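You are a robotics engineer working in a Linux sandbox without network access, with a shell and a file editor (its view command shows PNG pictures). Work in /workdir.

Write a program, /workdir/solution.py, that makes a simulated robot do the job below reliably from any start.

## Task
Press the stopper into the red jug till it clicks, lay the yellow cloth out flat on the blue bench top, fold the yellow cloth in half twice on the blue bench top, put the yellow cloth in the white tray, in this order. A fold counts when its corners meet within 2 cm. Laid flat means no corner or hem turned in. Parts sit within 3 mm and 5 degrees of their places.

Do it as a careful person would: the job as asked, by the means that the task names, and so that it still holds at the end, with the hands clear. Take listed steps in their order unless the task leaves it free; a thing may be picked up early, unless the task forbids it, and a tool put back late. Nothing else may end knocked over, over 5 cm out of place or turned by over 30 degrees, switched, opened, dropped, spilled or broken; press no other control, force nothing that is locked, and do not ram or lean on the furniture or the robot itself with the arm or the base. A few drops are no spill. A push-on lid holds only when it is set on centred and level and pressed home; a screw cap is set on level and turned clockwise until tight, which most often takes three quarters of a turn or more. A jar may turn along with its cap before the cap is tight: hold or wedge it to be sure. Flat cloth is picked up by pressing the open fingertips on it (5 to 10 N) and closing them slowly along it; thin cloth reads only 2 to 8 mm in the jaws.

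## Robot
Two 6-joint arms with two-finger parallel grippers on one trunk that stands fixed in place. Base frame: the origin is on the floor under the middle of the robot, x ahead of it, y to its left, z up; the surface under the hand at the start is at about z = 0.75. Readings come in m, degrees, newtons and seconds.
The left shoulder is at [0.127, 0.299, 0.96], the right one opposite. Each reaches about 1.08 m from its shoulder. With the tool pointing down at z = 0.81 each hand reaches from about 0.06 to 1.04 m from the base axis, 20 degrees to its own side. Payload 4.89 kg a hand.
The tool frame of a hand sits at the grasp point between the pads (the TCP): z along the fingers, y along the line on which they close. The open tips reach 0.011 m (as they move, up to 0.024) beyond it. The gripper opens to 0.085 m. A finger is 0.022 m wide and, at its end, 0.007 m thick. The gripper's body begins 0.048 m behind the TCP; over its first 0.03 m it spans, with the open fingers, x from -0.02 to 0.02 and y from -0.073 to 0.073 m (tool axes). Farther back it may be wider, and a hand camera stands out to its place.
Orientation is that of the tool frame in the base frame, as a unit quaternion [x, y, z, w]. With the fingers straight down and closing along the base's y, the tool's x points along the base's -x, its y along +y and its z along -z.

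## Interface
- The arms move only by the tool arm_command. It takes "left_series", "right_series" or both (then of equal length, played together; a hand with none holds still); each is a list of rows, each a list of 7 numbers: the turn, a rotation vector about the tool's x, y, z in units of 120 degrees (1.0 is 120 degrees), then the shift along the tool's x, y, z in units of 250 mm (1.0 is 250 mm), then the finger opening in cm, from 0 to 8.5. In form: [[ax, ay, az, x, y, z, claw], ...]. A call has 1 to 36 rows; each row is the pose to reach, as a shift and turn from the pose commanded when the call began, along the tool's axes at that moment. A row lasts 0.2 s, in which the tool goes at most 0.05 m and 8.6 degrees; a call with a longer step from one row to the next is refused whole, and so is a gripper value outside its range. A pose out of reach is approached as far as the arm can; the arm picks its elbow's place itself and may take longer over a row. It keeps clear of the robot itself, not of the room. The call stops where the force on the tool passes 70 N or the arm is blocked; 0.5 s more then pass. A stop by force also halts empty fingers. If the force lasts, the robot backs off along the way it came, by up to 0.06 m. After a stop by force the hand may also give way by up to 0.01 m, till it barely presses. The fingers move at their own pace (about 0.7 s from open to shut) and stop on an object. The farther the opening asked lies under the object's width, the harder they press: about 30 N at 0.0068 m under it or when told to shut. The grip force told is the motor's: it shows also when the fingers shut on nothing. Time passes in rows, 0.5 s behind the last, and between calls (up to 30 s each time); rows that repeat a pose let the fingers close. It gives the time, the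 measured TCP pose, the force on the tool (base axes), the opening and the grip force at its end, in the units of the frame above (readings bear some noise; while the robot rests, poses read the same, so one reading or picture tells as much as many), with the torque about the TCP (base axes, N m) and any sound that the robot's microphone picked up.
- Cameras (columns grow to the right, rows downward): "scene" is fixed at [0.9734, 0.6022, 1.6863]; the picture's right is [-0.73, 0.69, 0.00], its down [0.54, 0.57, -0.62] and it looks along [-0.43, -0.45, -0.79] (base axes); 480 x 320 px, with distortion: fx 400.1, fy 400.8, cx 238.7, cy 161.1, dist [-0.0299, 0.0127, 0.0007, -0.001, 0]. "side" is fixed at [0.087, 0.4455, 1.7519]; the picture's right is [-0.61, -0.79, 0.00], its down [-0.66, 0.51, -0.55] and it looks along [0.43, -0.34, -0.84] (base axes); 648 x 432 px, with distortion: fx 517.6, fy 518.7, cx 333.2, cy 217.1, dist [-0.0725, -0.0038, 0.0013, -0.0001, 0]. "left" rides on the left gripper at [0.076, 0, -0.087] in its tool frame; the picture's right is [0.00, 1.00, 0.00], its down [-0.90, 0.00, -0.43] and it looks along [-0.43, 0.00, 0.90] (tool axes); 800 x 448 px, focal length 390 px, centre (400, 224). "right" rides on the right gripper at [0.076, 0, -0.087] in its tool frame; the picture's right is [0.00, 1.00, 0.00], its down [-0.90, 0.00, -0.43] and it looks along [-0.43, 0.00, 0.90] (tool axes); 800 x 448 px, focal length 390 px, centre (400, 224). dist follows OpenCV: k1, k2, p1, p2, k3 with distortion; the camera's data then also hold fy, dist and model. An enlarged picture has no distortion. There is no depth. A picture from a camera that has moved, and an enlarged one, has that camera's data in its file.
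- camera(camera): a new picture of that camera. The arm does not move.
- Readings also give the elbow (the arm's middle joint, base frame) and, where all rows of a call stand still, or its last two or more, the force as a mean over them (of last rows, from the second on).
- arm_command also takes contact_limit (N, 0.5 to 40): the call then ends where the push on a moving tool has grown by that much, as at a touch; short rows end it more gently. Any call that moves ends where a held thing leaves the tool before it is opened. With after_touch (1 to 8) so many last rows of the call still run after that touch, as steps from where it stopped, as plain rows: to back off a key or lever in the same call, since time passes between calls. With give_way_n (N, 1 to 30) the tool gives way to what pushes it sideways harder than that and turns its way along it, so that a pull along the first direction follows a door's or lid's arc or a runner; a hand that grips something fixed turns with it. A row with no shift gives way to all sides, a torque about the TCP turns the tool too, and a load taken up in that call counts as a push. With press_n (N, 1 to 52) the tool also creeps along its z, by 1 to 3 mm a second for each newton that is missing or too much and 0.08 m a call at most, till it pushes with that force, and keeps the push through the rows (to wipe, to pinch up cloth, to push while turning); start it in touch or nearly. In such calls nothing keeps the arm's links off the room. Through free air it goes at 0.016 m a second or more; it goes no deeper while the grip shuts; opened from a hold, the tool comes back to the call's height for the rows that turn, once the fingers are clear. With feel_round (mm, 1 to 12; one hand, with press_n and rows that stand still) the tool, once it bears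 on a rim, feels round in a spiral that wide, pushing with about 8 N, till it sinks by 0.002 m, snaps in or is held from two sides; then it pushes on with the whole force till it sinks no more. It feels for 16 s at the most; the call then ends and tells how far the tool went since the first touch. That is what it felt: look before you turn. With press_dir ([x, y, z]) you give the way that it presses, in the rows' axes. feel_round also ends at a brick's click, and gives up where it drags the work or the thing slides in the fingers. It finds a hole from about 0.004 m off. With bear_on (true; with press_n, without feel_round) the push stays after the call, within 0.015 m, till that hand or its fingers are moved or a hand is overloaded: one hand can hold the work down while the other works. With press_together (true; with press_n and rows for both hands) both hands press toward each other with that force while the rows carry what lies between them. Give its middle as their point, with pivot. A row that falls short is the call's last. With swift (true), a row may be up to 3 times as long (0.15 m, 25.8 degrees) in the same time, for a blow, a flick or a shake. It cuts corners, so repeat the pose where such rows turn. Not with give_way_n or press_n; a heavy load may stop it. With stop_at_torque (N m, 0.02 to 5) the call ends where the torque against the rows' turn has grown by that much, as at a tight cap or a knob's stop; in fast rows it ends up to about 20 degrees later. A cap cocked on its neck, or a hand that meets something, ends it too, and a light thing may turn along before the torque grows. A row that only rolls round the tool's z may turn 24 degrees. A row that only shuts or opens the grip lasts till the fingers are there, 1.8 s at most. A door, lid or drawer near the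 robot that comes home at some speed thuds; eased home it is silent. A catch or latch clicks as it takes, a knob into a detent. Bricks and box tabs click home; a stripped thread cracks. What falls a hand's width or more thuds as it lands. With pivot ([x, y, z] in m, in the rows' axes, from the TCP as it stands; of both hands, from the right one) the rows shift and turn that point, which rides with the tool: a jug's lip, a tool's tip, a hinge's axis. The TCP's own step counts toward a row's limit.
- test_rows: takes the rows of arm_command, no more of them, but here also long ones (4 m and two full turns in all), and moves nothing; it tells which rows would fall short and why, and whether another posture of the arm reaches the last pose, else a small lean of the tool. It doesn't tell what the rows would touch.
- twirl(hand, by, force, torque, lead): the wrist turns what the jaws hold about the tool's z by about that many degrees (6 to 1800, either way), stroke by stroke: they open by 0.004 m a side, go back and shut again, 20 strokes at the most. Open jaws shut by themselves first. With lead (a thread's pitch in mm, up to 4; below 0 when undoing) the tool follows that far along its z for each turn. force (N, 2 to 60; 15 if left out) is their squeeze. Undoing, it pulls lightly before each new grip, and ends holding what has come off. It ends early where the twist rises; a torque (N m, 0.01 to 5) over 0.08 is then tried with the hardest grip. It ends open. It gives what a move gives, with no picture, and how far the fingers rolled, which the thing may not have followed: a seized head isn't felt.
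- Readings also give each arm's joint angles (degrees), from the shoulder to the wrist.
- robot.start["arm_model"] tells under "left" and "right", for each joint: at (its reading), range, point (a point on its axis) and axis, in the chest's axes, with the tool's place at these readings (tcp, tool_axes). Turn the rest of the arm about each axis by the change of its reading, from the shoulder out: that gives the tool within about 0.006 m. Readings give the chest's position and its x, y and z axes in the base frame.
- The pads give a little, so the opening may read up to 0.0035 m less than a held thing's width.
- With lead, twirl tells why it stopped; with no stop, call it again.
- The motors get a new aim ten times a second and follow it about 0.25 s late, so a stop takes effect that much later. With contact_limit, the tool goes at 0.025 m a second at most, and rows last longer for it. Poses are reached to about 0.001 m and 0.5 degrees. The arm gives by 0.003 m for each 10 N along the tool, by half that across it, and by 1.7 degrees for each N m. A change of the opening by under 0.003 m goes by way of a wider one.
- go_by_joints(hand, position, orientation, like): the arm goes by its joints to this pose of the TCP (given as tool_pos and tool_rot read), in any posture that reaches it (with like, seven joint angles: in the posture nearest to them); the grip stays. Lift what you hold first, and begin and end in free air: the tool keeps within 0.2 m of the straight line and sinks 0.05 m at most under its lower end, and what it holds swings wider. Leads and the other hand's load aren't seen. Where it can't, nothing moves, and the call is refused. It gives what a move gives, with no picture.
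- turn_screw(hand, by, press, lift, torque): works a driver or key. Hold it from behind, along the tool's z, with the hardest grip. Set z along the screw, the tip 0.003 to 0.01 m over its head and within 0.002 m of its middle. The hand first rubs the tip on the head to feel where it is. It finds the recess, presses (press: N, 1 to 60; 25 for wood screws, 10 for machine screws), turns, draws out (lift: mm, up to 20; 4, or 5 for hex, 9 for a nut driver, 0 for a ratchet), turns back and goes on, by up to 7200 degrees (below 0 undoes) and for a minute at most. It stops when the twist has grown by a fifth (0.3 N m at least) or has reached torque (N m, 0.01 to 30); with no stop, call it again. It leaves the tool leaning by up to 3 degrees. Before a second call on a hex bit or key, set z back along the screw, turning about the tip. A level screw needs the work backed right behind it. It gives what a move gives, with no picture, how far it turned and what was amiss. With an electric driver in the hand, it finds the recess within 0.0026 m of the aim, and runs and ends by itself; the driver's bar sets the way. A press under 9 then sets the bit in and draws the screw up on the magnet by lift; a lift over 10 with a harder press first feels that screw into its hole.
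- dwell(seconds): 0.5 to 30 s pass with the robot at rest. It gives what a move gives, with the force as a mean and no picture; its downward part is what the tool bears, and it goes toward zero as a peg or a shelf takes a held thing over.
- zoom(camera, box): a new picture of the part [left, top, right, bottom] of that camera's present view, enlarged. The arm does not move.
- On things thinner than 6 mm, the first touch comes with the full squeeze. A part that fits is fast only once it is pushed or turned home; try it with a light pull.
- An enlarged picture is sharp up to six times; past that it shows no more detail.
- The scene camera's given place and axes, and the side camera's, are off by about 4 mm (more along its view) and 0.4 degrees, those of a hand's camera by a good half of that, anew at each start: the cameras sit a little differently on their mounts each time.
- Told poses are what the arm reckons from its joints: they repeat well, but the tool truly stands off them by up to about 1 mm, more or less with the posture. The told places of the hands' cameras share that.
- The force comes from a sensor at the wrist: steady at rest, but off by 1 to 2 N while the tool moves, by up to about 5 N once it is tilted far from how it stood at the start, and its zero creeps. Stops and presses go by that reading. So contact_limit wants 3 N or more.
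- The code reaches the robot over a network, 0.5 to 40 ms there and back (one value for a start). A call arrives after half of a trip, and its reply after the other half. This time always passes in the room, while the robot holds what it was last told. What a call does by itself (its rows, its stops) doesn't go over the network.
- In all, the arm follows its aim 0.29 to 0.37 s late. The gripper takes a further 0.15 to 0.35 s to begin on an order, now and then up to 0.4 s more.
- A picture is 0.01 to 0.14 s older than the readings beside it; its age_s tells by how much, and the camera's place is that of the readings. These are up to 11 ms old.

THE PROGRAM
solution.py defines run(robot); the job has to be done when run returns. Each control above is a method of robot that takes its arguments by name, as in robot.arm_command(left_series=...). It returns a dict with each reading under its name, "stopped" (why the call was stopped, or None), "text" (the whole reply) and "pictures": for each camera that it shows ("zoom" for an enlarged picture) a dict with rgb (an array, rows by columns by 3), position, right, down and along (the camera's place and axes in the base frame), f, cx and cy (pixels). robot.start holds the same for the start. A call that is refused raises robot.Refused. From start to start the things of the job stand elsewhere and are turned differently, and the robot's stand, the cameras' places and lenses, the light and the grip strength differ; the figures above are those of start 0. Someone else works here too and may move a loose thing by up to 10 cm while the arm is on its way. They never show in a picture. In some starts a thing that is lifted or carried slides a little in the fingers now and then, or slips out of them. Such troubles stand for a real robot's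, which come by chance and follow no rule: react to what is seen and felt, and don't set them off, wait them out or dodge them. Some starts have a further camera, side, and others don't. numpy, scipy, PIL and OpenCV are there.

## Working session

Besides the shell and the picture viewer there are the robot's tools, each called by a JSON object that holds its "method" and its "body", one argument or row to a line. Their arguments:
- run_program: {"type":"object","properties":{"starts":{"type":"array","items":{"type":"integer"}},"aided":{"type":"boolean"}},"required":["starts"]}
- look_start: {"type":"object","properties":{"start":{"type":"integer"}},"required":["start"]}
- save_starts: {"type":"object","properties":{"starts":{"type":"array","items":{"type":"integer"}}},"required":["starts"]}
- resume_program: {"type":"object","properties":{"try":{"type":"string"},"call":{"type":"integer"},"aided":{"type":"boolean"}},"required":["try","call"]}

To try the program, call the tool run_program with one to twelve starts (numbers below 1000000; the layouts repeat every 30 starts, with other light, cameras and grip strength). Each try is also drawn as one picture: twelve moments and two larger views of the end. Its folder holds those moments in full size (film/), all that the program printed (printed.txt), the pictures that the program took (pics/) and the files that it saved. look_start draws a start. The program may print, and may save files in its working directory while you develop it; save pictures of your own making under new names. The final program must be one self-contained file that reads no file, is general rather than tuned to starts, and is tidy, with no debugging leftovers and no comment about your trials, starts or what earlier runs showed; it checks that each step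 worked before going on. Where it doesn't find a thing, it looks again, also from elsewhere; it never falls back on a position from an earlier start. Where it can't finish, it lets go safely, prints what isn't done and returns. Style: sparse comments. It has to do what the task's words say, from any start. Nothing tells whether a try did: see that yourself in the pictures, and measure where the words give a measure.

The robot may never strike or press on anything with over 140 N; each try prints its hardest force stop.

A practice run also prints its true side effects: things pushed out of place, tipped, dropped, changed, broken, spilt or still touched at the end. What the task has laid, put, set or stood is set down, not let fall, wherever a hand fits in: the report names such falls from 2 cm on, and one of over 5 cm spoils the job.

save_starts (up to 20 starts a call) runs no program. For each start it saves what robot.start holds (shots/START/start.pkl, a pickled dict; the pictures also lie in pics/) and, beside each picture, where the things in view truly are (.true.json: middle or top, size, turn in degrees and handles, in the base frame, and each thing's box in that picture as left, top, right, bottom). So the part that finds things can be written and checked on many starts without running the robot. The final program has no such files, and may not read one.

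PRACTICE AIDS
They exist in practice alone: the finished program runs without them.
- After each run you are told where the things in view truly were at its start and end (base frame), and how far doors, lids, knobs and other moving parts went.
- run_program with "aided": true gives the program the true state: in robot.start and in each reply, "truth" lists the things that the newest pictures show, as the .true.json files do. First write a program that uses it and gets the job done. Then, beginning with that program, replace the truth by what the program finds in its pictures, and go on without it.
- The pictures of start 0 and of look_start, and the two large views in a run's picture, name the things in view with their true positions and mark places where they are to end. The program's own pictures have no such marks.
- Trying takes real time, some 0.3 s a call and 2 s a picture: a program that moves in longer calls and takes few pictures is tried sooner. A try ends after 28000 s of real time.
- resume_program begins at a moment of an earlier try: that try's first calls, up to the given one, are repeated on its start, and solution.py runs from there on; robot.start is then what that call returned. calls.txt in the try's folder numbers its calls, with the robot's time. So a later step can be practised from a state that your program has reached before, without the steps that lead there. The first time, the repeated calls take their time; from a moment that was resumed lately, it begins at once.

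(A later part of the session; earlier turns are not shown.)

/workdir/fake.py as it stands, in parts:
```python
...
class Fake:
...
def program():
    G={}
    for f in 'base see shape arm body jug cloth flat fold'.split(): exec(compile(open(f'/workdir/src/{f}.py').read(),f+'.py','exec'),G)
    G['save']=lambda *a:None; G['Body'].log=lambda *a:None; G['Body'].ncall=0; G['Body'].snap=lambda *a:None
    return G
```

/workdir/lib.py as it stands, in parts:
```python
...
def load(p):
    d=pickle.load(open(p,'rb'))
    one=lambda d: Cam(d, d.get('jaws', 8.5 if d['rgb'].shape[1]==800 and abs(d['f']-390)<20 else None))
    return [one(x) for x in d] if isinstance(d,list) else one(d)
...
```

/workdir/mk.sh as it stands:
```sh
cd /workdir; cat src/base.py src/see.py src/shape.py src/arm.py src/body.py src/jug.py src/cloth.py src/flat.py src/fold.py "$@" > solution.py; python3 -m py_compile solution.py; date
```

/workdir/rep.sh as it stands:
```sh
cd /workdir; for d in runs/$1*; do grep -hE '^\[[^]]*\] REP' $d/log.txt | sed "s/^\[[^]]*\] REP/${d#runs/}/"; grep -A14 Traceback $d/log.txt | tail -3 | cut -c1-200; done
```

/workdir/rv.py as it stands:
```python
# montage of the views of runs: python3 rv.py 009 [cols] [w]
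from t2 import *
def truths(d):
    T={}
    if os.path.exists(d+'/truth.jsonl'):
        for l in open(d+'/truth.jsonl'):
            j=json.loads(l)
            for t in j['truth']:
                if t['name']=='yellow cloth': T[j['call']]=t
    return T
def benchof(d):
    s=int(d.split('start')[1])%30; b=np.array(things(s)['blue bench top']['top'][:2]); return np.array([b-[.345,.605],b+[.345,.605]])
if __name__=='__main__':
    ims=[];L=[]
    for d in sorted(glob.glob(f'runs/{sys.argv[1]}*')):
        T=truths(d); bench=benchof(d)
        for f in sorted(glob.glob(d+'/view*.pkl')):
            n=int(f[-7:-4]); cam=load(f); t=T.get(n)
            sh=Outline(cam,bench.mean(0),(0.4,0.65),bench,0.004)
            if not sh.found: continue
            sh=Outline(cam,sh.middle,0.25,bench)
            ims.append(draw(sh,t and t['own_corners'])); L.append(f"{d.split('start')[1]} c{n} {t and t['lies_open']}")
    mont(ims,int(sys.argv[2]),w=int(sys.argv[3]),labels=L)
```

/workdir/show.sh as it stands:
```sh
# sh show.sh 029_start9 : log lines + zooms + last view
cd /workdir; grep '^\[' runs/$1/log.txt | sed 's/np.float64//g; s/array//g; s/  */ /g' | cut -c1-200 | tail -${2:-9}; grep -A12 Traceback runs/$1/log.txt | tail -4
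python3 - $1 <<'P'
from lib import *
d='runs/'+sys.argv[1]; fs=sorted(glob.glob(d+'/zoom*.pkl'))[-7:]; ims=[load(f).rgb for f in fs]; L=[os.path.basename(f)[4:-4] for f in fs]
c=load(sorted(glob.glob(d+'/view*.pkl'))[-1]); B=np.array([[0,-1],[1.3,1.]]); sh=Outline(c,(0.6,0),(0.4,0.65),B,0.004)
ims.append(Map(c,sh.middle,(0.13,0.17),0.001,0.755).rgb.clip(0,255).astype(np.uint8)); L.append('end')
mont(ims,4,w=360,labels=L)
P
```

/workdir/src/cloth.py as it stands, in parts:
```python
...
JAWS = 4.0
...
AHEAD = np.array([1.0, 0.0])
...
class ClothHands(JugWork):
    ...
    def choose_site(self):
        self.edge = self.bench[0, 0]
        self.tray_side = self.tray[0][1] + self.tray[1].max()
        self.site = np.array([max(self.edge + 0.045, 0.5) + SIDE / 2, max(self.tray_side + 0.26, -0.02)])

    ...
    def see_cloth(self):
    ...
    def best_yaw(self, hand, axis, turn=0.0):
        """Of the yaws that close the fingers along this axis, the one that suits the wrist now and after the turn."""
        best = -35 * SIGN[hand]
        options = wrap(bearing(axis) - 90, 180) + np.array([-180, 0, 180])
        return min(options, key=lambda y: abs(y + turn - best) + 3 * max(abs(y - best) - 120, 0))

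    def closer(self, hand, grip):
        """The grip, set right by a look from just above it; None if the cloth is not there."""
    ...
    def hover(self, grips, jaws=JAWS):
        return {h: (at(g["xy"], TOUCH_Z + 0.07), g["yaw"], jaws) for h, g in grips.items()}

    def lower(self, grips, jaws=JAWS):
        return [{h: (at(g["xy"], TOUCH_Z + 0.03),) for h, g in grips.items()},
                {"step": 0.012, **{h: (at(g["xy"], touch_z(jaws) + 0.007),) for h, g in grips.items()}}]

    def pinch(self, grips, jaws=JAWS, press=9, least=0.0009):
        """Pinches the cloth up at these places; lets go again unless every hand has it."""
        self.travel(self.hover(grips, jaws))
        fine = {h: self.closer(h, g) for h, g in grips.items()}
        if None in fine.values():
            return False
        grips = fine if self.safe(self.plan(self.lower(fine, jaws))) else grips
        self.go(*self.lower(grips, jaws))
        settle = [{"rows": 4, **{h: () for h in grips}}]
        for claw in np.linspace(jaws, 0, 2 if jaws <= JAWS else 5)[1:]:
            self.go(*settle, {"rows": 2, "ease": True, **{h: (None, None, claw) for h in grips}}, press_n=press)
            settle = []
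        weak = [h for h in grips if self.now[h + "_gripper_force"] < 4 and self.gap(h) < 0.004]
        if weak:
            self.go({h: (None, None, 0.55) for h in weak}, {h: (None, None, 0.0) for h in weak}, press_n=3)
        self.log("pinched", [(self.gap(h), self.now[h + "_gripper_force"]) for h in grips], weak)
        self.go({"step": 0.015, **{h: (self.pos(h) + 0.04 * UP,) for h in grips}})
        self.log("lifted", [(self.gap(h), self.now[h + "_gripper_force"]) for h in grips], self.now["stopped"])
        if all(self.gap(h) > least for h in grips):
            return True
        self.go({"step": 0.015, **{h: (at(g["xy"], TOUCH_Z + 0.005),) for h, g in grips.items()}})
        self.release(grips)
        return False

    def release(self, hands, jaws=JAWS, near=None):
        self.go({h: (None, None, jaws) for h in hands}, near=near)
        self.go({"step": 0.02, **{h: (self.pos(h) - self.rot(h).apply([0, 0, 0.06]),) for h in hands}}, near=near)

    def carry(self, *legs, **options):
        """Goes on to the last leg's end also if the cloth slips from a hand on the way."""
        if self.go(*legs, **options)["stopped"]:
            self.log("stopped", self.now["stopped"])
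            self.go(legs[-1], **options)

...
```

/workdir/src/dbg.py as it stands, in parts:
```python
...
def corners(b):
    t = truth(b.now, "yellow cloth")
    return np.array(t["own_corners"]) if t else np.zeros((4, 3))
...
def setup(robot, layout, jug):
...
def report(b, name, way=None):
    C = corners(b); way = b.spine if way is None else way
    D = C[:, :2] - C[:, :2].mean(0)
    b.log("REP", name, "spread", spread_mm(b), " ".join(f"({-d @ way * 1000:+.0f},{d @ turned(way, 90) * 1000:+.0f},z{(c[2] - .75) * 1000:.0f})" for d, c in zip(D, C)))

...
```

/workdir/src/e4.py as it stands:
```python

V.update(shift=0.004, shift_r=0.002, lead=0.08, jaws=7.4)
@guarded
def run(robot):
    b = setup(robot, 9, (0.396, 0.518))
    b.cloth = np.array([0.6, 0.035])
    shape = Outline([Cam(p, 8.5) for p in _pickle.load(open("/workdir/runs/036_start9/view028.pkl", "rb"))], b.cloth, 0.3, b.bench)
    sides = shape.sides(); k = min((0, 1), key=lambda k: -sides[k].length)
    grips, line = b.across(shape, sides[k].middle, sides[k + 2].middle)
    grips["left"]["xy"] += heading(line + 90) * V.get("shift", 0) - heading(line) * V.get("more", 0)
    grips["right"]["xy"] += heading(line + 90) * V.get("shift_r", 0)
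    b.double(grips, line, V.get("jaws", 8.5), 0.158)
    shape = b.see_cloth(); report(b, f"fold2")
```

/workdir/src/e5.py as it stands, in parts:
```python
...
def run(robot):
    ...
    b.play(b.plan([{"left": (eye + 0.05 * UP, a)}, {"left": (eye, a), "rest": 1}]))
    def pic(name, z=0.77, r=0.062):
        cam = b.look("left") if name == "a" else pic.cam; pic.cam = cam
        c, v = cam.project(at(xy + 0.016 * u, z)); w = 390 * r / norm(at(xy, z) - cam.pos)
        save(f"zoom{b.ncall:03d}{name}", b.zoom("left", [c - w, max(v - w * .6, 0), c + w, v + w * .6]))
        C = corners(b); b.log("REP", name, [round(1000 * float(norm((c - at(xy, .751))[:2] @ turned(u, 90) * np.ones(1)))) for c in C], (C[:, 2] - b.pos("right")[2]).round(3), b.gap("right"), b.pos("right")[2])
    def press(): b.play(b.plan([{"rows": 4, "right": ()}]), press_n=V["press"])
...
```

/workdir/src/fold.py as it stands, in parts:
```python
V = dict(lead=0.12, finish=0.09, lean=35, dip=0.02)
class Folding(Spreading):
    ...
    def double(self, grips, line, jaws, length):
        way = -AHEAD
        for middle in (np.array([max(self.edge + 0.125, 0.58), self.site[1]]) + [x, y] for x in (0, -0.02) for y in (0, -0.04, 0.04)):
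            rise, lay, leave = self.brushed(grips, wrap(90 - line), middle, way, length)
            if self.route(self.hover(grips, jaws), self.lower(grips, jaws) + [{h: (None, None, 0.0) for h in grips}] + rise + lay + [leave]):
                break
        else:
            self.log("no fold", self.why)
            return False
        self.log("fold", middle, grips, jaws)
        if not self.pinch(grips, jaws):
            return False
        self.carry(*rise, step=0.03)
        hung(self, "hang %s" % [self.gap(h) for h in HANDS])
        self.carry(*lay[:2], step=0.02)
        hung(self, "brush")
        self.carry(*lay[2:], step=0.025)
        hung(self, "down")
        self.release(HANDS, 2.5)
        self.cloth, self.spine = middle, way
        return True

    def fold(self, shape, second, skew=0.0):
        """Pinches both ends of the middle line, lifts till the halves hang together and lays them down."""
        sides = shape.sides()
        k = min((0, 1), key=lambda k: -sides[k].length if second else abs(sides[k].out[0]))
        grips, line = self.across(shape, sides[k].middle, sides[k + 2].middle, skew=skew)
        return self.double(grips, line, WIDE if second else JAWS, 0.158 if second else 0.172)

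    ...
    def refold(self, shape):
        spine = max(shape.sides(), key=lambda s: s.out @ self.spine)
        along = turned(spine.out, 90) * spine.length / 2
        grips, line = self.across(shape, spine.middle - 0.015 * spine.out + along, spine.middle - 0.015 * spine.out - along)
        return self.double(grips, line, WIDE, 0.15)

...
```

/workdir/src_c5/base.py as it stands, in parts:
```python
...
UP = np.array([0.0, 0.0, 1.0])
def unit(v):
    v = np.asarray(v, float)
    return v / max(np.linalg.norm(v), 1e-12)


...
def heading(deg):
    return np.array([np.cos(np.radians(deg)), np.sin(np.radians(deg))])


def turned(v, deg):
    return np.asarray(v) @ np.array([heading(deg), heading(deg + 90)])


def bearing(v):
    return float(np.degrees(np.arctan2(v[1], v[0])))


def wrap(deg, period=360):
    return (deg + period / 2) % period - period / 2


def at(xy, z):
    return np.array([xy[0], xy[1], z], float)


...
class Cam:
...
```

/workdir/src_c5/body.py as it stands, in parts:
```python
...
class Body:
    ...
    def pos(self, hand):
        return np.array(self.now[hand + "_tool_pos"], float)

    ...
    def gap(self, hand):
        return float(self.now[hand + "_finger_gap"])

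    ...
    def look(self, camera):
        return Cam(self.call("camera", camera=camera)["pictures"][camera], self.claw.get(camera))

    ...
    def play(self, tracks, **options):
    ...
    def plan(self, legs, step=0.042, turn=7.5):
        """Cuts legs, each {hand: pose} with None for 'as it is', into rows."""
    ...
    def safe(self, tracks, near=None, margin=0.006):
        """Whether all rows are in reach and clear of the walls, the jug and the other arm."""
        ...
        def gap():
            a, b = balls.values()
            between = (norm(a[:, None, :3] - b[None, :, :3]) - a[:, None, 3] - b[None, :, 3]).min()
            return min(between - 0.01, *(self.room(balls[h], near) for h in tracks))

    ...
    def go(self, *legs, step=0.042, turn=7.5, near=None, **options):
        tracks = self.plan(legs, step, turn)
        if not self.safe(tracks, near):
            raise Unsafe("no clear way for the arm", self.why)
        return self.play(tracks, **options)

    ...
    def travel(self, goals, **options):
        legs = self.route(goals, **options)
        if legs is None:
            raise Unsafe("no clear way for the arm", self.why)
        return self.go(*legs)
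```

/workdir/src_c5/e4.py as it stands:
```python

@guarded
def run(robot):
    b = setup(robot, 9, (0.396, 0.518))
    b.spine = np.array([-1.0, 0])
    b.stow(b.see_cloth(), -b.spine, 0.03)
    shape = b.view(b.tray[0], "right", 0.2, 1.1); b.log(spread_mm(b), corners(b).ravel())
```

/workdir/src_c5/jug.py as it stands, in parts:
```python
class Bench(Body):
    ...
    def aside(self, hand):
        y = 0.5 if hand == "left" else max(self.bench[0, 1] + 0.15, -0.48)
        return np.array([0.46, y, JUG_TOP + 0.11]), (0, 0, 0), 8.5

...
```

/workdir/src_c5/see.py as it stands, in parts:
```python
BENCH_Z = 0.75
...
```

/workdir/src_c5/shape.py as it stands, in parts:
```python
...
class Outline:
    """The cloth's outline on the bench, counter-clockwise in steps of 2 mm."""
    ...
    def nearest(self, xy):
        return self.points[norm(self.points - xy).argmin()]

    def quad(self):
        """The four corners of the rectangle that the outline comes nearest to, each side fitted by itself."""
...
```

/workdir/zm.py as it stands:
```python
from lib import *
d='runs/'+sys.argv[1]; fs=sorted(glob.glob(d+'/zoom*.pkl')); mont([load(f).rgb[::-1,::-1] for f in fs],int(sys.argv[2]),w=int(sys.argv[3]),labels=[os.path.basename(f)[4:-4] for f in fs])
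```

{"method": "resume_program", "body": {
  "try": "036_start9",
  "call": 173,
  "aided": true
}}

```text
start 9: the program ran to its end; ended at 369 s after 22 calls; force stops 0; side effects: pc cloth is still touched; picture: runs/049_start9/film.png
truly, at the start (base frame, m): small red jug middle [0.456, 0.155, 0.842], turned -58.0 degrees; small black stopper middle [0.515, 0.283, 0.77], turned 6.0 degrees; yellow cloth middle [0.713, 0.253, 0.769], its own corners [[0.621, 0.269, 0.775], [0.671, 0.15, 0.77], [0.719, 0.153, 0.751], [0.721, 0.376, 0.751]], 27% lying open; blue bench top top [0.675, -0.02, 0.75], turned -90.0 degrees; tray top [0.545, -0.34, 0.754], turned -90.0 degrees; white tray middle [0.545, -0.34, 0.766], turned -90.0 degrees
truly, at the end (base frame, m): small red jug middle [0.39, 0.528, 0.842], turned -58.0 degrees; small black stopper middle [0.396, 0.518, 0.931], turned 4.0 degrees; yellow cloth middle [0.606, 0.055, 0.762], its own corners [[0.738, 0.12, 0.751], [0.739, 0.113, 0.751], [0.52, 0.179, 0.751], [0.531, 0.175, 0.755]], 42% lying open; blue bench top top [0.675, -0.02, 0.75], turned -90.0 degrees; tray top [0.545, -0.34, 0.754], turned -90.0 degrees; white tray middle [0.545, -0.34, 0.766], turned -90.0 degrees
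EXC
```

```bash
cd /workdir; sh rep.sh 049; python3 zm.py 049_start9 3 420
```

```text
049_start9 a [168, 164, 169, 163] [-0.022 -0.022 -0.022 -0.018] 0.0428 0.7728
049_start9 2.2 [158, 157, 156, 152] [-0.024 -0.024 -0.024 -0.02 ] 0.0216 0.7749
049_start9 again [166, 164, 163, 158] [-0.013 -0.013 -0.013 -0.008] 0.0799 0.7636
049_start9 5.2 [149, 149, 146, 141] [-0.02  -0.02  -0.02  -0.016] 0.0524 0.7712
049_start9 3.5 [138, 138, 136, 130] [-0.023 -0.023 -0.023 -0.019] 0.0336 0.7741
049_start9 1.8 [128, 128, 124, 116] [-0.024 -0.024 -0.024 -0.019] 0.0168 0.7752
049_start9 0.0 [117, 119, 119, 112] [-0.024 -0.024 -0.024 -0.019] 0.0024 0.7752
049_start9 up [107, 110, 118, 107] [-0.059 -0.059 -0.059 -0.055] 0.0024 0.8102
    b.play(b.plan([{"left": (eye + 0.1 * u + 0.05 * UP,)}, {"right": (b.pos("right") + 0.2 * UP,), "step": 0.025, "rest": 3}]))
                             ~~~~^~~~~~~~~
ValueError: operands could not be broadcast together with shapes (3,) (2,) 
```

View /workdir/v/a.jpg

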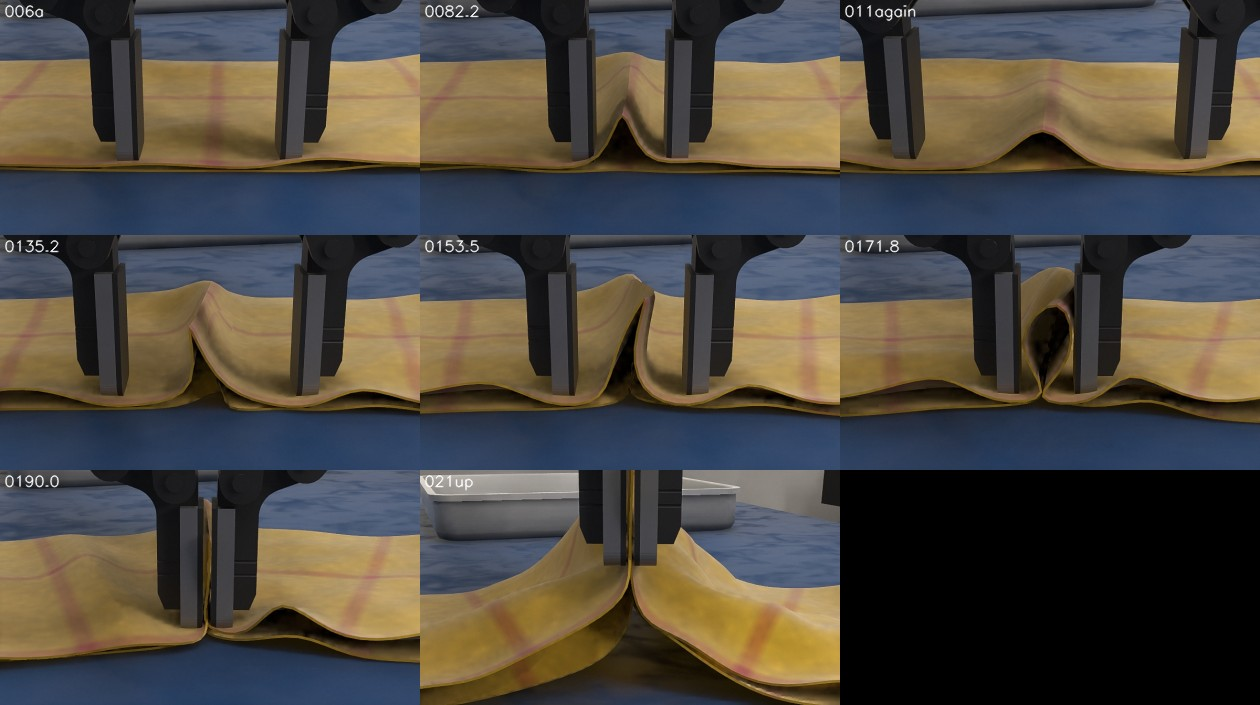

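```bash
cd /workdir; python3 - <<'E'
s=open('src/cloth.py').read()
old=s[s.index('    def pinch(self'):s.index('        weak = [h for h')]
new='''    def gather(self, grips, jaws, till, press):
        """Presses the open fingertips on the cloth and closes them along it."""
        settle = [{"rows": 4, **{h: () for h in grips}}]
        for claw in np.linspace(jaws, till, 2 if jaws - till <= JAWS else 5)[1:]:
            self.go(*settle, {"rows": 2, "ease": True, **{h: (None, None, claw) for h in grips}}, press_n=press)
            settle = []

    def pinch(self, grips, jaws=JAWS, press=9, least=0.0009, crease=None):
        """Pinches the cloth up at these places; lets go again unless every hand has it."""
        self.travel(self.hover(grips, crease[0] if crease else jaws))
        fine = {h: self.closer(h, g) for h, g in grips.items()}
        if None in fine.values():
            return False
        grips = fine if self.safe(self.plan(self.lower(fine, jaws))) else grips
        if crease:
            self.go(*self.lower(grips, crease[0]))
            self.gather(grips, *crease, press)
            self.go({h: (self.pos(h) + 0.012 * UP,) for h in grips}, {h: (None, None, jaws) for h in grips}, self.lower(grips, jaws)[1])
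        else:
            self.go(*self.lower(grips, jaws))
        self.gather(grips, jaws, 0, press)
'''
open('src/cloth.py','w').write(s.replace(old,new))
s=open('src/fold.py').read()
s=s.replace('if not self.pinch(grips, jaws):\n            return False\n        self.carry(*rise, step=0.03)\n        hung','if not self.pinch(grips, jaws, crease=V.get("crease") if jaws > JAWS else None):\n            return False\n        self.carry(*rise, step=0.03)\n        hung')
open('src/fold.py','w').write(s)
E
sed -i 's/^V.update.*/V.update(shift=0.002, shift_r=0.002, lead=0.08, jaws=7.0, crease=(4.2,2.2))/' src/e4.py; sh mk.sh src/dbg.py src/e4.py
```

```text
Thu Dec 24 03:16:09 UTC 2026
```

{"method": "resume_program", "body": {
  "try": "036_start9",
  "call": 173,
  "aided": true
}}

```text
start 9: the program ran to its end; ended at 381 s after 21 calls; force stops 0; side effects: none; picture: runs/050_start9/film.png
truly, at the start (base frame, m): small red jug middle [0.456, 0.155, 0.842], turned -58.0 degrees; small black stopper middle [0.515, 0.283, 0.77], turned 6.0 degrees; yellow cloth middle [0.713, 0.253, 0.769], its own corners [[0.621, 0.269, 0.775], [0.671, 0.15, 0.77], [0.719, 0.153, 0.751], [0.721, 0.376, 0.751]], 27% lying open; blue bench top top [0.675, -0.02, 0.75], turned -90.0 degrees; tray top [0.545, -0.34, 0.754], turned -90.0 degrees; white tray middle [0.545, -0.34, 0.766], turned -90.0 degrees
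truly, at the end (base frame, m): small red jug middle [0.39, 0.528, 0.842], turned -58.0 degrees; small black stopper middle [0.396, 0.518, 0.931], turned 4.0 degrees; yellow cloth middle [0.579, 0.035, 0.754], its own corners [[0.662, 0.117, 0.753], [0.659, 0.112, 0.752], [0.66, 0.108, 0.751], [0.638, 0.116, 0.751]], 26% lying open; blue bench top top [0.675, -0.02, 0.75], turned -90.0 degrees; tray top [0.545, -0.34, 0.754], turned -90.0 degrees; white tray middle [0.545, -0.34, 0.766], turned -90.0 degrees
```

```bash
cd /workdir; sh rep.sh 050; grep -E 'press_n' runs/050_start9/log.txt | cut -c1-230
```

```text
050_start9 hang [0.0028, 0.0024] (+13,+78,z-155) (+15,+67,z-156) (-7,+64,z-171) (-24,+71,z-153) w136 [ 0.4  0.  -1.2]
050_start9 brush (+51,+83,z-137) (+49,+76,z-137) (+48,+73,z-137) (+24,+80,z-137) w135 [ 0.6 -0.2 -1.3]
050_start9 down (+143,+82,z-36) (+140,+77,z-37) (+140,+73,z-38) (+118,+81,z-38) w136 [-0.3 -0.4 -1.5]
050_start9 fold2 spread 24 (+7,-4,z3) (+4,+1,z2) (+5,+5,z1) (-17,-3,z1)
      c5 t349.4 {'press_n': 9} l:6 p[0.6201 0.0993 0.7762] a[-107.    0.   -0.] f[-0.6  0.1  9.3] g0.0216 2.8 r:6 p[ 0.5787 -0.0314  0.7747] a[73.  0. -0.] f[-1.8  1.7  9.4] g0.0211 1.2 
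      c7 t354.2 {'press_n': 9} l:6 p[0.6194 0.0988 0.7724] a[-107.    0.   -0.] f[-0.6 -0.1 12. ] g0.0536 3.9 r:6 p[ 0.5785 -0.0317  0.7711] a[73.  0.  0.] f[-1.6  1.6 11.4] g0.0528 2.9 
      c8 t356.5 {'press_n': 9} l:2 p[0.6195 0.0986 0.7752] a[-107.   -0.   -0.] f[-0.6  0.3 11.1] g0.0351 2.1 r:2 p[ 0.5785 -0.0314  0.774 ] a[73.  0.  0.] f[-0.5  0.9  9.4] g0.034 0.7 
      c9 t358.1 {'press_n': 9} l:2 p[0.6194 0.0986 0.7763] a[-107.    0.   -0.] f[ 0.1 -0.5  8.9] g0.0164 3.0 r:2 p[ 0.5787 -0.0319  0.775 ] a[73.  0. -0.] f[-0.7  1.1  8.7] g0.0148 1.6 
      c10 t364.4 {'press_n': 9} l:2 p[0.6194 0.0985 0.7763] a[-107.    0.   -0.] f[ 2.2 -2.   8.3] g0.0084 4.0 r:2 p[ 0.5786 -0.032   0.7748] a[73.  0. -0.] f[-0.6  1.3  8.9] g0.0024 19.1 
```

```bash
cd /workdir; grep -H 'pinched' runs/0{35,36,37,38,39,41,43,44,45,47,50}_start9/log.txt | cut -c6-130; grep -E -A4 'c10 t' runs/050_start9/log.txt | cut -c1-260; grep -E 'press_n' runs/049_start9/log.txt | cut -c1-200 | tail -4
```

```text
035_start9/log.txt:[305.6 30s c11] pinched [(0.002, 15.0), (0.0024, 10.7)] []
035_start9/log.txt:[360.4 159s c37] pinched [(0.0032, 9.6), (0.0024, 37.3)] []
035_start9/log.txt:[395.7 304s c56] pinched [(0.0076, 23.8), (0.0036, 36.4)] []
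035_start9/log.txt:[435.7 471s c75] pinched [(0.0064, 16.9)] []
036_start9/log.txt:[305.9 39s c11] pinched [(0.0024, 5.8), (0.0024, 9.6)] []
036_start9/log.txt:[361.4 208s c36] pinched [(0.0032, 8.9), (0.0024, 37.3)] []
036_start9/log.txt:[397.7 322s c54] pinched [(0.0076, 27.8)] []
037_start9/log.txt:[360.0 146s c8] pinched [(0.0028, 13.5), (0.0032, 6.1)] []
038_start9/log.txt:[359.9 57s c8] pinched [(0.0036, 15.9), (0.0032, 6.8)] []
039_start9/log.txt:[355.3 32s c8] pinched [(0.0032, 28.2), (0.008, 24.5)] []
041_start9/log.txt:[360.8 56s c8] pinched [(0.0032, 15.0), (0.0032, 14.4)] []
043_start9/log.txt:[360.7 48s c8] pinched [(0.0043, 11.2), (0.0084, 4.0)] []
044_start9/log.txt:[360.8 50s c8] pinched [(0.0032, 37.4), (0.0048, 7.2)] []
045_start9/log.txt:[361.1 58s c8] pinched [(0.0032, 10.8), (0.0041, 11.2)] []
047_start9/log.txt:[361.1 59s c8] pinched [(0.0032, 12.1), (0.0028, 7.0)] []
050_start9/log.txt:[364.4 70s c10] pinched [(0.0084, 4.0), (0.0024, 19.1)] []
      c10 t364.4 {'press_n': 9} l:2 p[0.6194 0.0985 0.7763] a[-107.    0.   -0.] f[ 2.2 -2.   8.3] g0.0084 4.0 r:2 p[ 0.5786 -0.032   0.7748] a[73.  0. -0.] f[-0.6  1.3  8.9] g0.0024 19.1 
[364.4 70s c10] pinched [(0.0084, 4.0), (0.0024, 19.1)] []
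      c11 t366.3 {} l:3 p[0.6185 0.0994 0.8113] a[-107.   -0.    0.] f[ 0.3 -0.5 -2.1] g0.0028 29.3 r:3 p[ 0.5784 -0.0328  0.8104] a[73.  0. -0.] f[-0.4 -0.1  0.3] g0.0024 18.9 
[366.3 79s c11] lifted [(0.0028, 29.3), (0.0024, 18.9)] None
      c12 t369.4 {} l:12 p[0.7005 0.1025 0.9678] a[-90.  -0.  -0.] f[ 0.4  0.  -1.2] g0.0028 29.6 r:12 p[ 0.6996 -0.033   0.9689] a[90.  0.  0.] f[-0.1  0.7  0.2] g0.0024 19.1 
      c13 t362.4 {'press_n': 9} r:2 p[0.6193 0.0993 0.7712] a[73.  0.  0.] f[-1.7  1.  10.7] g0.0524 3.4 
      c15 t364.1 {'press_n': 9} r:2 p[0.6191 0.0996 0.7741] a[73.  0.  0.] f[-1.3  0.7 10. ] g0.0336 2.6 
      c17 t365.8 {'press_n': 9} r:2 p[0.6199 0.0988 0.7752] a[73.  0.  0.] f[-0.7  0.5  9.7] g0.0168 1.7 
      c19 t367.5 {'press_n': 9} r:2 p[0.6199 0.0983 0.7752] a[73.  1.  0.] f[ 0.3 -0.8  9.5] g0.0024 36.7 
```

```bash
cd /workdir; python3 - <<'E'
s=open('src/e5.py').read()
s=s.replace('eye + 0.1 * u + 0.05 * UP','eye + at(0.1 * u, 0.05)')
s=s.replace('{"right": (b.pos("right") + 0.2 * UP,), "step": 0.025, "rest": 3}]))','{"right": (b.pos("right") + 0.08 * UP,), "step": 0.025, "rest": 1}]))\n    pic("up2", 0.8, 0.12)\n    b.play(b.plan([{"right": (b.pos("right") + 0.16 * UP,), "step": 0.025, "rest": 3}]))')
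s=s.replace('def pic(name, z=0.77, r=0.062):\n        cam = b.look("left") if name == "a" else pic.cam; pic.cam = cam','def pic(name, z=0.77, r=0.062):\n        cam = b.look("left") if name in ("a", "up2") else pic.cam; pic.cam = cam')
s=s.replace('(C[:, 2] - b.pos("right")[2]).round(3), b.gap("right"), b.pos("right")[2])','b.gap("right"), b.now["right_gripper_force"])')
open('src/e5.py','w').write(s)
E
sh mk.sh src/dbg.py src/e5.py
```

```text
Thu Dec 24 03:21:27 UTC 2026
```

{"method": "resume_program", "body": {
  "try": "036_start9",
  "call": 173,
  "aided": true
}}

```text
start 9: the program ran to its end; ended at 375 s after 27 calls; force stops 0; side effects: pc cloth is still touched; picture: runs/051_start9/film.png
truly, at the start (base frame, m): small red jug middle [0.456, 0.155, 0.842], turned -58.0 degrees; small black stopper middle [0.515, 0.283, 0.77], turned 6.0 degrees; yellow cloth middle [0.713, 0.253, 0.769], its own corners [[0.621, 0.269, 0.775], [0.671, 0.15, 0.77], [0.719, 0.153, 0.751], [0.721, 0.376, 0.751]], 27% lying open; blue bench top top [0.675, -0.02, 0.75], turned -90.0 degrees; tray top [0.545, -0.34, 0.754], turned -90.0 degrees; white tray middle [0.545, -0.34, 0.766], turned -90.0 degrees
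truly, at the end (base frame, m): small red jug middle [0.39, 0.528, 0.842], turned -58.0 degrees; small black stopper middle [0.396, 0.518, 0.931], turned 4.0 degrees; yellow cloth middle [0.6, 0.059, 0.951], its own corners [[0.647, 0.144, 0.912], [0.651, 0.131, 0.896], [0.626, 0.139, 0.891], [0.6, 0.127, 0.903]], 12% lying open; blue bench top top [0.675, -0.02, 0.75], turned -90.0 degrees; tray top [0.545, -0.34, 0.754], turned -90.0 degrees
```

```bash
cd /workdir; sh rep.sh 051; python3 zm.py 051_start9 3 420
```

```text
051_start9 a [168, 164, 169, 163] 0.0428 1.9
051_start9 2.2 [160, 156, 159, 152] 0.0216 2.0
051_start9 again [159, 157, 158, 151] 0.0713 2.2
051_start9 5.2 [151, 150, 149, 141] 0.0532 2.4
051_start9 3.5 [140, 139, 140, 131] 0.0349 1.7
051_start9 1.8 [128, 131, 128, 119] 0.0155 1.1
051_start9 0.0 [126, 130, 125, 115] 0.0028 36.7
051_start9 up [113, 118, 122, 109] 0.0028 37.0
051_start9 up2 [11, 21, 35, 20] 0.0028 36.9
051_start9 hang [149. 161. 165. 152.]
```

View /workdir/v/a.jpg

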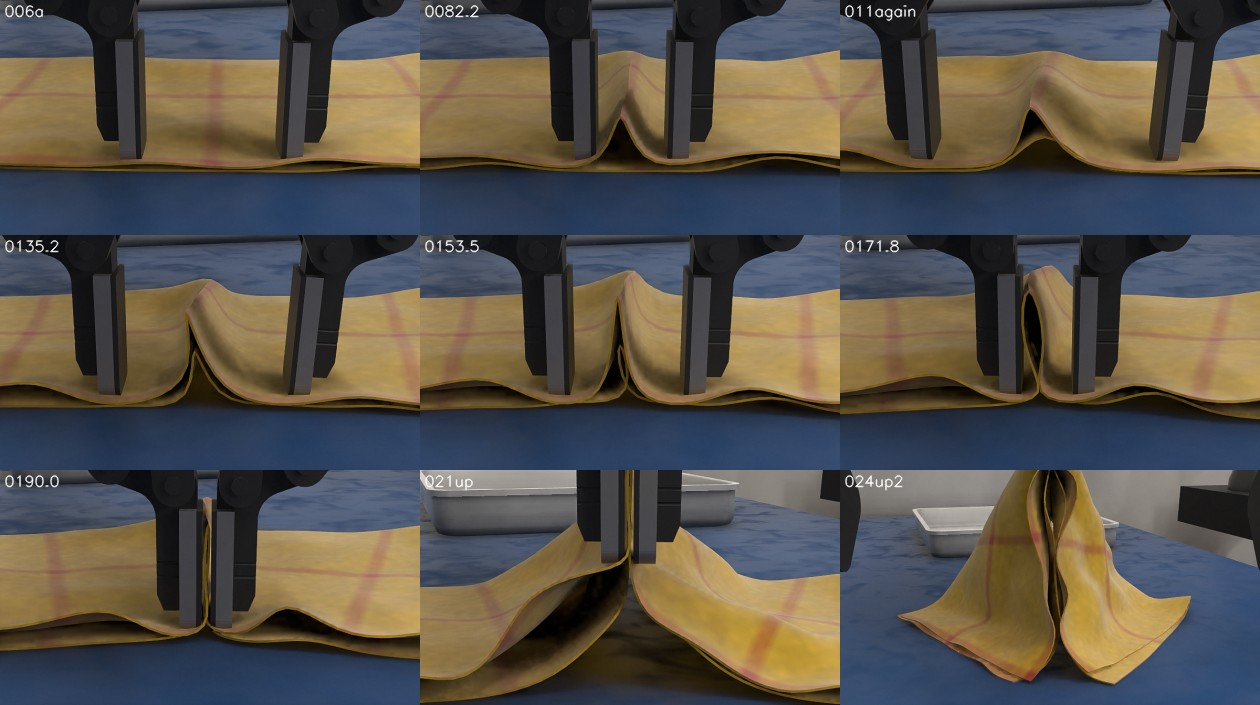

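```bash
cd /workdir; python3 - <<'E'
s=open('src/cloth.py').read()
old=s[s.index('        weak = [h for h in grips if self.now'):s.index('        self.log("pinched"')]
new='''        weak = []
        for less in (6, 3):
            if any(self.now[h + "_gripper_force"] < 5 for h in grips):
                weak.append([self.gap(h) for h in grips])
                self.go({h: (None, None, 0.55 if self.gap(h) < 0.004 and less < 6 else 0.0) for h in grips},
                        {"rows": 2, **{h: (None, None, 0.0) for h in grips}}, press_n=less)
'''
open('src/cloth.py','w').write(s.replace(old,new))
E
sed -i 's/^V.update.*/V.update(shift=0.003, shift_r=0.002, lead=0.06, finish=0.14, jaws=8.5, crease=(4.2,2.0))/' src/e4.py; sh mk.sh src/dbg.py src/e4.py
```

```text
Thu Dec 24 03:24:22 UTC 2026
```

{"method": "resume_program", "body": {
  "try": "036_start9",
  "call": 173,
  "aided": true
}}

```text
start 9: the program ran to its end; ended at 382 s after 21 calls; force stops 0; side effects: none; picture: runs/052_start9/film.png
truly, at the start (base frame, m): small red jug middle [0.456, 0.155, 0.842], turned -58.0 degrees; small black stopper middle [0.515, 0.283, 0.77], turned 6.0 degrees; yellow cloth middle [0.713, 0.253, 0.769], its own corners [[0.621, 0.269, 0.775], [0.671, 0.15, 0.77], [0.719, 0.153, 0.751], [0.721, 0.376, 0.751]], 27% lying open; blue bench top top [0.675, -0.02, 0.75], turned -90.0 degrees; tray top [0.545, -0.34, 0.754], turned -90.0 degrees; white tray middle [0.545, -0.34, 0.766], turned -90.0 degrees
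truly, at the end (base frame, m): small red jug middle [0.39, 0.528, 0.842], turned -58.0 degrees; small black stopper middle [0.396, 0.518, 0.931], turned 4.0 degrees; yellow cloth middle [0.526, 0.039, 0.753], its own corners [[0.604, 0.112, 0.755], [0.611, 0.109, 0.755], [0.61, 0.119, 0.753], [0.584, 0.128, 0.751]], 27% lying open; blue bench top top [0.675, -0.02, 0.75], turned -90.0 degrees; tray top [0.545, -0.34, 0.754], turned -90.0 degrees; white tray middle [0.545, -0.34, 0.766], turned -90.0 degrees
```

```bash
cd /workdir; sh rep.sh 052; grep pinched runs/052_start9/log.txt;  sed -i 's/^V.update.*/V.update(shift=0.003, shift_r=0.002, lead=0.06, finish=0.14, jaws=6.5, crease=(4.2,1.2))/' src/e4.py; sh mk.sh src/dbg.py src/e4.py
```

```text
052_start9 hang [0.006, 0.0024] (+18,+72,z-150) (+18,+63,z-158) (-5,+77,z-163) (-21,+87,z-140) w135 [ 0.2  0.  -1.4]
052_start9 brush (+52,+73,z-136) (+53,+68,z-137) (+45,+81,z-137) (+11,+89,z-137) w135 [ 0.5 -0.4 -1.4]
052_start9 down (+134,+77,z-34) (+142,+74,z-33) (+141,+84,z-37) (+115,+93,z-38) w135 [-0.3 -0.5 -1.3]
052_start9 fold2 spread 33 (+2,+5,z5) (+9,+8,z5) (+8,-2,z3) (-18,-11,z1)
[366.0 83s c10] pinched [(0.0108, 36.8), (0.0024, 36.6)] []
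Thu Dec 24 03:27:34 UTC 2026
```

{"method": "resume_program", "body": {
  "try": "036_start9",
  "call": 173,
  "aided": true
}}

```text
start 9: the program ran to its end; ended at 377 s after 21 calls; force stops 0; side effects: none; picture: runs/053_start9/film.png
truly, at the start (base frame, m): small red jug middle [0.456, 0.155, 0.842], turned -58.0 degrees; small black stopper middle [0.515, 0.283, 0.77], turned 6.0 degrees; yellow cloth middle [0.713, 0.253, 0.769], its own corners [[0.621, 0.269, 0.775], [0.671, 0.15, 0.77], [0.719, 0.153, 0.751], [0.721, 0.376, 0.751]], 27% lying open; blue bench top top [0.675, -0.02, 0.75], turned -90.0 degrees; tray top [0.545, -0.34, 0.754], turned -90.0 degrees; white tray middle [0.545, -0.34, 0.766], turned -90.0 degrees
truly, at the end (base frame, m): small red jug middle [0.39, 0.528, 0.842], turned -58.0 degrees; small black stopper middle [0.396, 0.518, 0.931], turned 4.0 degrees; yellow cloth middle [0.536, 0.033, 0.755], its own corners [[0.613, 0.114, 0.752], [0.63, 0.094, 0.755], [0.615, 0.115, 0.751], [0.59, 0.122, 0.751]], 28% lying open; blue bench top top [0.675, -0.02, 0.75], turned -90.0 degrees; tray top [0.545, -0.34, 0.754], turned -90.0 degrees; white tray middle [0.545, -0.34, 0.766], turned -90.0 degrees
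```

```bash
cd /workdir; sh rep.sh 053; grep pinched runs/053_start9/log.txt
```

```text
053_start9 hang [0.0028, 0.0024] (+5,+73,z-157) (+10,+50,z-171) (-7,+81,z-160) (-22,+86,z-138) w134 [-0.2 -0.1 -1. ]
053_start9 brush (+61,+76,z-137) (+72,+46,z-137) (+45,+81,z-137) (+11,+86,z-137) w135 [ 0.5 -0.2 -1.4]
053_start9 down (+145,+78,z-37) (+162,+57,z-34) (+146,+79,z-38) (+121,+86,z-38) w137 [-0.3 -1.1 -1.3]
053_start9 fold2 spread 49 (+1,-3,z2) (+18,+17,z5) (+3,-4,z1) (-22,-11,z1)
[361.0 66s c10] pinched [(0.0028, 37.8), (0.0024, 31.3)] []
```

```bash
cd /workdir; python3 - <<'E'
s=open('src/fold.py').read()
s=s.replace("        way = -AHEAD\n        for middle in (np.array([max(self.edge + 0.125, 0.58), self.site[1]])","        way = V.get('way', -1) * AHEAD\n        for middle in (np.array([max(self.edge + 0.125, V.get('x', 0.58)), self.site[1]])")
open('src/fold.py','w').write(s)
E
sed -i 's/^V.update.*/V.update(shift=0.008, shift_r=0.004, lead=0.06, finish=0.09, jaws=8.5, way=1, lean=25, x=0.56)/' src/e4.py; sh mk.sh src/dbg.py src/e4.py; cat > t21.py <<'E'
from fake import *
G=program(); G['hung']=lambda *a:None
sq=np.array([[-1,-1],[1,-1],[1,1],[-1,1]])*0.1675
for lean in (15,25,35):
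  for x in (.52,.56,.6):
    G['V'].update(lead=0.06, finish=0.09, way=1, lean=lean, x=x)
    r=Fake(9); b=G['Job'](r); b.bench=r.bench; b.tray=(r.tray,np.array([.115,.115]),0.,True); b.jug=np.array([b.bench[0, 0] + 0.065, b.bench[1, 1] - 0.07]); b.choose_site()
    r.cloth=np.array([.6,.035])+turned(sq*[1,.49],-17); b.cloth=np.array([.6,.035])
    print(lean,x,b.fold(b.see_cloth(),True), getattr(b,'why',None))
E
OMP_NUM_THREADS=1 python3 t21.py | cut -c1-150
```

```text
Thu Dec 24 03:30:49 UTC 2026
15 0.52 True None
15 0.56 True None
15 0.6 True None
25 0.52 True None
25 0.56 True None
25 0.6 True None
35 0.52 True None
35 0.56 True None
35 0.6 True None
```

```bash
cd /workdir; sed -i 's/^V.update.*/V.update(shift=0.008, shift_r=0.004, lead=0.06, finish=0.09, jaws=8.5, way=1, lean=35, x=0.6)/' src/e4.py; sh mk.sh src/dbg.py src/e4.py
```

```text
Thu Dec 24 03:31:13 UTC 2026
```

{"method": "resume_program", "body": {
  "try": "036_start9",
  "call": 173,
  "aided": true
}}

```text
start 9: the program ran to its end; ended at 376 s after 19 calls; force stops 0; side effects: none; picture: runs/054_start9/film.png
truly, at the start (base frame, m): small red jug middle [0.456, 0.155, 0.842], turned -58.0 degrees; small black stopper middle [0.515, 0.283, 0.77], turned 6.0 degrees; yellow cloth middle [0.713, 0.253, 0.769], its own corners [[0.621, 0.269, 0.775], [0.671, 0.15, 0.77], [0.719, 0.153, 0.751], [0.721, 0.376, 0.751]], 27% lying open; blue bench top top [0.675, -0.02, 0.75], turned -90.0 degrees; tray top [0.545, -0.34, 0.754], turned -90.0 degrees; white tray middle [0.545, -0.34, 0.766], turned -90.0 degrees
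truly, at the end (base frame, m): small red jug middle [0.39, 0.528, 0.842], turned -58.0 degrees; small black stopper middle [0.396, 0.518, 0.931], turned 4.0 degrees; yellow cloth middle [0.606, 0.04, 0.754], its own corners [[0.54, 0.119, 0.751], [0.527, 0.109, 0.751], [0.523, 0.12, 0.751], [0.533, 0.124, 0.759]], 26% lying open; blue bench top top [0.675, -0.02, 0.75], turned -90.0 degrees; tray top [0.545, -0.34, 0.754], turned -90.0 degrees; white tray middle [0.545, -0.34, 0.766], turned -90.0 degrees
```

```bash
cd /workdir; sh rep.sh 054; grep pinched runs/054_start9/log.txt
```

```text
054_start9 hang [0.0036, 0.0036] (+17,+83,z-155) (+16,+72,z-156) (-6,+80,z-158) (-24,+87,z-137) w135 [ 0.6 -0.7 -1.2]
054_start9 brush (-27,+85,z-137) (-41,+74,z-137) (-45,+85,z-137) (-39,+91,z-129) w136 [ 0.4 -0.4 -1.4]
054_start9 down (-117,+87,z-38) (-131,+78,z-38) (-135,+89,z-38) (-124,+93,z-31) w135 [ 1.4 -0.2 -0.7]
054_start9 fold2 spread 18 (-9,+1,z1) (+4,-9,z1) (+8,+2,z1) (-2,+6,z9)
[360.1 58s c8] pinched [(0.0036, 12.7), (0.0036, 6.9)] []
```

```bash
cd /workdir; sed -i 's/^V.update.*/V.update(shift=0.008, shift_r=0.004, lead=0.06, finish=0.105, jaws=8.5, way=1, lean=35, x=0.6)/' src/e4.py; cat >> src/e4.py <<'E'
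    V.update(finish=0.14)
    b.refold(shape); shape = b.see_cloth(); report(b, "refold")
E
sh mk.sh src/dbg.py src/e4.py
```

```text
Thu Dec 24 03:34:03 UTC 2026
```

{"method": "resume_program", "body": {
  "try": "036_start9",
  "call": 173,
  "aided": true
}}

```text
start 9: the program ran to its end; ended at 426 s after 38 calls; force stops 0; side effects: none; picture: runs/055_start9/film.png
truly, at the start (base frame, m): small red jug middle [0.456, 0.155, 0.842], turned -58.0 degrees; small black stopper middle [0.515, 0.283, 0.77], turned 6.0 degrees; yellow cloth middle [0.713, 0.253, 0.769], its own corners [[0.621, 0.269, 0.775], [0.671, 0.15, 0.77], [0.719, 0.153, 0.751], [0.721, 0.376, 0.751]], 27% lying open; blue bench top top [0.675, -0.02, 0.75], turned -90.0 degrees; tray top [0.545, -0.34, 0.754], turned -90.0 degrees; white tray middle [0.545, -0.34, 0.766], turned -90.0 degrees
truly, at the end (base frame, m): small red jug middle [0.39, 0.528, 0.842], turned -58.0 degrees; small black stopper middle [0.396, 0.518, 0.931], turned 4.0 degrees; yellow cloth middle [0.627, 0.032, 0.755], its own corners [[0.544, 0.113, 0.751], [0.552, 0.116, 0.751], [0.544, 0.096, 0.752], [0.562, 0.106, 0.759]], 26% lying open; blue bench top top [0.675, -0.02, 0.75], turned -90.0 degrees; tray top [0.545, -0.34, 0.754], turned -90.0 degrees; white tray middle [0.545, -0.34, 0.766], turned -90.0 degrees
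```

```bash
cd /workdir; sh rep.sh 055; grep pinched runs/055_start9/log.txt
```

```text
055_start9 hang [0.0041, 0.0032] (+19,+81,z-157) (+17,+70,z-156) (+2,+75,z-159) (-15,+82,z-143) w136 [ 0.1 -0.3 -1. ]
055_start9 brush (-32,+82,z-137) (-40,+73,z-137) (-42,+83,z-137) (-33,+86,z-133) w134 [ 0.  -0.2 -1.3]
055_start9 down (-130,+86,z-38) (-138,+77,z-38) (-141,+84,z-38) (-128,+89,z-31) w136 [ 1.6  0.2 -1.4]
055_start9 fold2 spread 17 (-5,+2,z1) (+3,-7,z1) (+6,+0,z1) (-6,+5,z9)
055_start9 hang [0.0036, 0.0024] (+7,+83,z-166) (+5,+82,z-151) (-7,+56,z-158) (-22,+63,z-139) w134 [ 0.4 -0.1 -1.3]
055_start9 brush (-4,+71,z-125) (-55,+76,z-130) (-65,+60,z-130) (-54,+69,z-123) w133 [ 0.4 -0.5 -1.4]
055_start9 down (-146,+78,z-38) (-138,+81,z-38) (-145,+61,z-37) (-128,+71,z-31) w132 [ 1.8  1.  -1.7]
055_start9 refold spread 22 (+6,+5,z1) (-2,+8,z1) (+6,-12,z2) (-12,-2,z9)
[360.6 55s c8] pinched [(0.008, 18.5), (0.0032, 6.3)] []
[409.0 191s c27] pinched [(0.0041, 10.1), (0.0024, 36.4)] []
```

```bash
cd /workdir; sed -n '186,196p' runs/055_start9/calls.txt | cut -c1-120; ls runs/055_start9/view*; python3 t18.py 055_start9 19,38 2>&1 | tail -2; cat t18.py
```

```text
186 367.2 s camera
187 369.9 s arm_command
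188 369.9 s camera
189 371.2 s arm_command
190 372.7 s arm_command
191 376.6 s arm_command
192 376.6 s camera
193 381.6 s arm_command
194 381.6 s camera
195 381.6 s camera
196 383.1 s arm_command
runs/055_start9/view019.pkl
runs/055_start9/view038.pkl
from rv import *
d='runs/'+sys.argv[1]; T=truths(d); ims=[];L=[]
for f in sorted(glob.glob(d+'/view*.pkl')):
    n=int(f[-7:-4])
    if len(sys.argv)>2 and str(n) not in sys.argv[2].split(','): continue
    cam=load(f); B=np.array([[0,-1],[1.3,1.]]); sh=Outline(cam,(0.6,0),(0.4,0.65),B,0.004)
    m=Map(cam,sh.middle,0.22,0.0008,0.753); im=np.ascontiguousarray(m.rgb.clip(0,255).astype(np.uint8))
    if n in T:
        for k,p in enumerate(T[n]['own_corners']):
            c=tuple(int(v) for v in m.cell(p)[::-1]); cv2.circle(im,c,2,(255,0,255),-1); cv2.putText(im,str(k),c,0,.4,(255,255,255))
    ims.append(im); L.append(n)
mont(ims,3,labels=L)
```

```bash
cd /workdir; cat > src/e6.py <<'E'

V.update(jaws=6.0, inset=0.012, drag=0.03, lean=35, way=-45)
@guarded
def run(robot):
    b = setup(robot, 9, (0.396, 0.518))
    b.cloth = np.array([0.61, 0.04]); b.spine = AHEAD
    shape = Outline([Cam(p, 8.5) for p in _pickle.load(open("/workdir/runs/055_start9/view019.pkl", "rb"))], b.cloth, 0.3, b.bench)
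    q = shape.quad(); k = max(range(4), key=lambda k: q[k] @ [1, -1]); out = unit(q[k] - q.mean(0)); tip = shape.nearest(q[k])
    way = heading(V["way"]); swing = wrap(bearing(way) - bearing(out)); h = "right"
    g = dict(edge=tip, xy=tip - V["inset"] * out, yaw=b.best_yaw(h, out, swing))
    b.log(q, tip, g)
    b.travel({"left": b.aside("left")})
    b.pinch({h: g}, V["jaws"])
    b.snap("pinched", 0.15)
    L = 0.225; start = np.array([0.53, 0.06]) - 0.0 * way; yaw = g["yaw"] + swing
    def pose(d, z, lean=0): return {h: (at(start + d * way, BENCH_Z + z), (yaw, *(-lean * way)))}
    b.carry({h: (at(g["xy"] - 0.08 * out, BENCH_Z + L - 0.02),)}, {h: (at(g["xy"] - 0.14 * out, BENCH_Z + L + 0.04),)}, pose(0, L + 0.04), step=0.03)
    b.snap("hang", 0.2); C = corners(b) - b.pos(h); b.log("REP hang", (np.c_[turned(C[:, :2], -bearing(way)), C[:, 2]] * 1000).round().tolist())
    d = V["drag"]
    b.carry(pose(0.01, L), pose(0.07 + d, L - 0.025), step=0.02)
    b.snap("brush", 0.2); C = corners(b) - b.pos(h); b.log("REP brush", (np.c_[turned(C[:, :2], -bearing(way)), C[:, 2]] * 1000).round().tolist())
    b.carry(pose(0.15 + d, 0.14), pose(0.2 + d, 0.085, V["lean"] / 2), pose(0.22 + d, 0.06, V["lean"]), dict(pose(0.23 + d, 0.039, V["lean"]), step=0.012), step=0.025)
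    b.snap("down", 0.2)
    b.release([h], 2.5)
    b.cloth = start + 0.12 * way; b.spine = way
    shape = b.see_cloth(); report(b, "laid")
E
sh mk.sh src/dbg.py src/e6.py
```

```text
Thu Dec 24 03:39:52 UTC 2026
```

{"method": "resume_program", "body": {
  "try": "055_start9",
  "call": 192,
  "aided": true
}}

```text
start 9: the program ran to its end; ended at 410 s after 20 calls; force stops 0; side effects: none; picture: runs/056_start9/film.png
truly, at the start (base frame, m): small red jug middle [0.456, 0.155, 0.842], turned -58.0 degrees; small black stopper middle [0.515, 0.283, 0.77], turned 6.0 degrees; yellow cloth middle [0.713, 0.253, 0.769], its own corners [[0.621, 0.269, 0.775], [0.671, 0.15, 0.77], [0.719, 0.153, 0.751], [0.721, 0.376, 0.751]], 27% lying open; blue bench top top [0.675, -0.02, 0.75], turned -90.0 degrees; tray top [0.545, -0.34, 0.754], turned -90.0 degrees; white tray middle [0.545, -0.34, 0.766], turned -90.0 degrees
truly, at the end (base frame, m): small red jug middle [0.39, 0.528, 0.842], turned -58.0 degrees; small black stopper middle [0.396, 0.518, 0.931], turned 4.0 degrees; yellow cloth middle [0.643, -0.056, 0.76], its own corners [[0.617, 0.024, 0.751], [0.632, -0.016, 0.751], [0.524, -0.025, 0.751], [0.568, 0.022, 0.751]], 28% lying open; blue bench top top [0.675, -0.02, 0.75], turned -90.0 degrees; tray top [0.545, -0.34, 0.754], turned -90.0 degrees; white tray middle [0.545, -0.34, 0.766], turned -90.0 degrees
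```

```bash
cd /workdir; sh rep.sh 056; sh show.sh 056_start9 0
```

```text
056_start9 hang [[-13.0, 25.0, -223.0], [2.0, -2.0, -226.0], [-3.0, -27.0, -229.0], [-47.0, -3.0, -205.0]]
056_start9 brush [[-21.0, 39.0, -199.0], [19.0, 19.0, -199.0], [-24.0, -37.0, -199.0], [-53.0, -18.0, -199.0]]
056_start9 laid spread 108 (-6,+39,z1) (-45,+21,z1) (+25,-62,z1) (+27,+2,z1)
```

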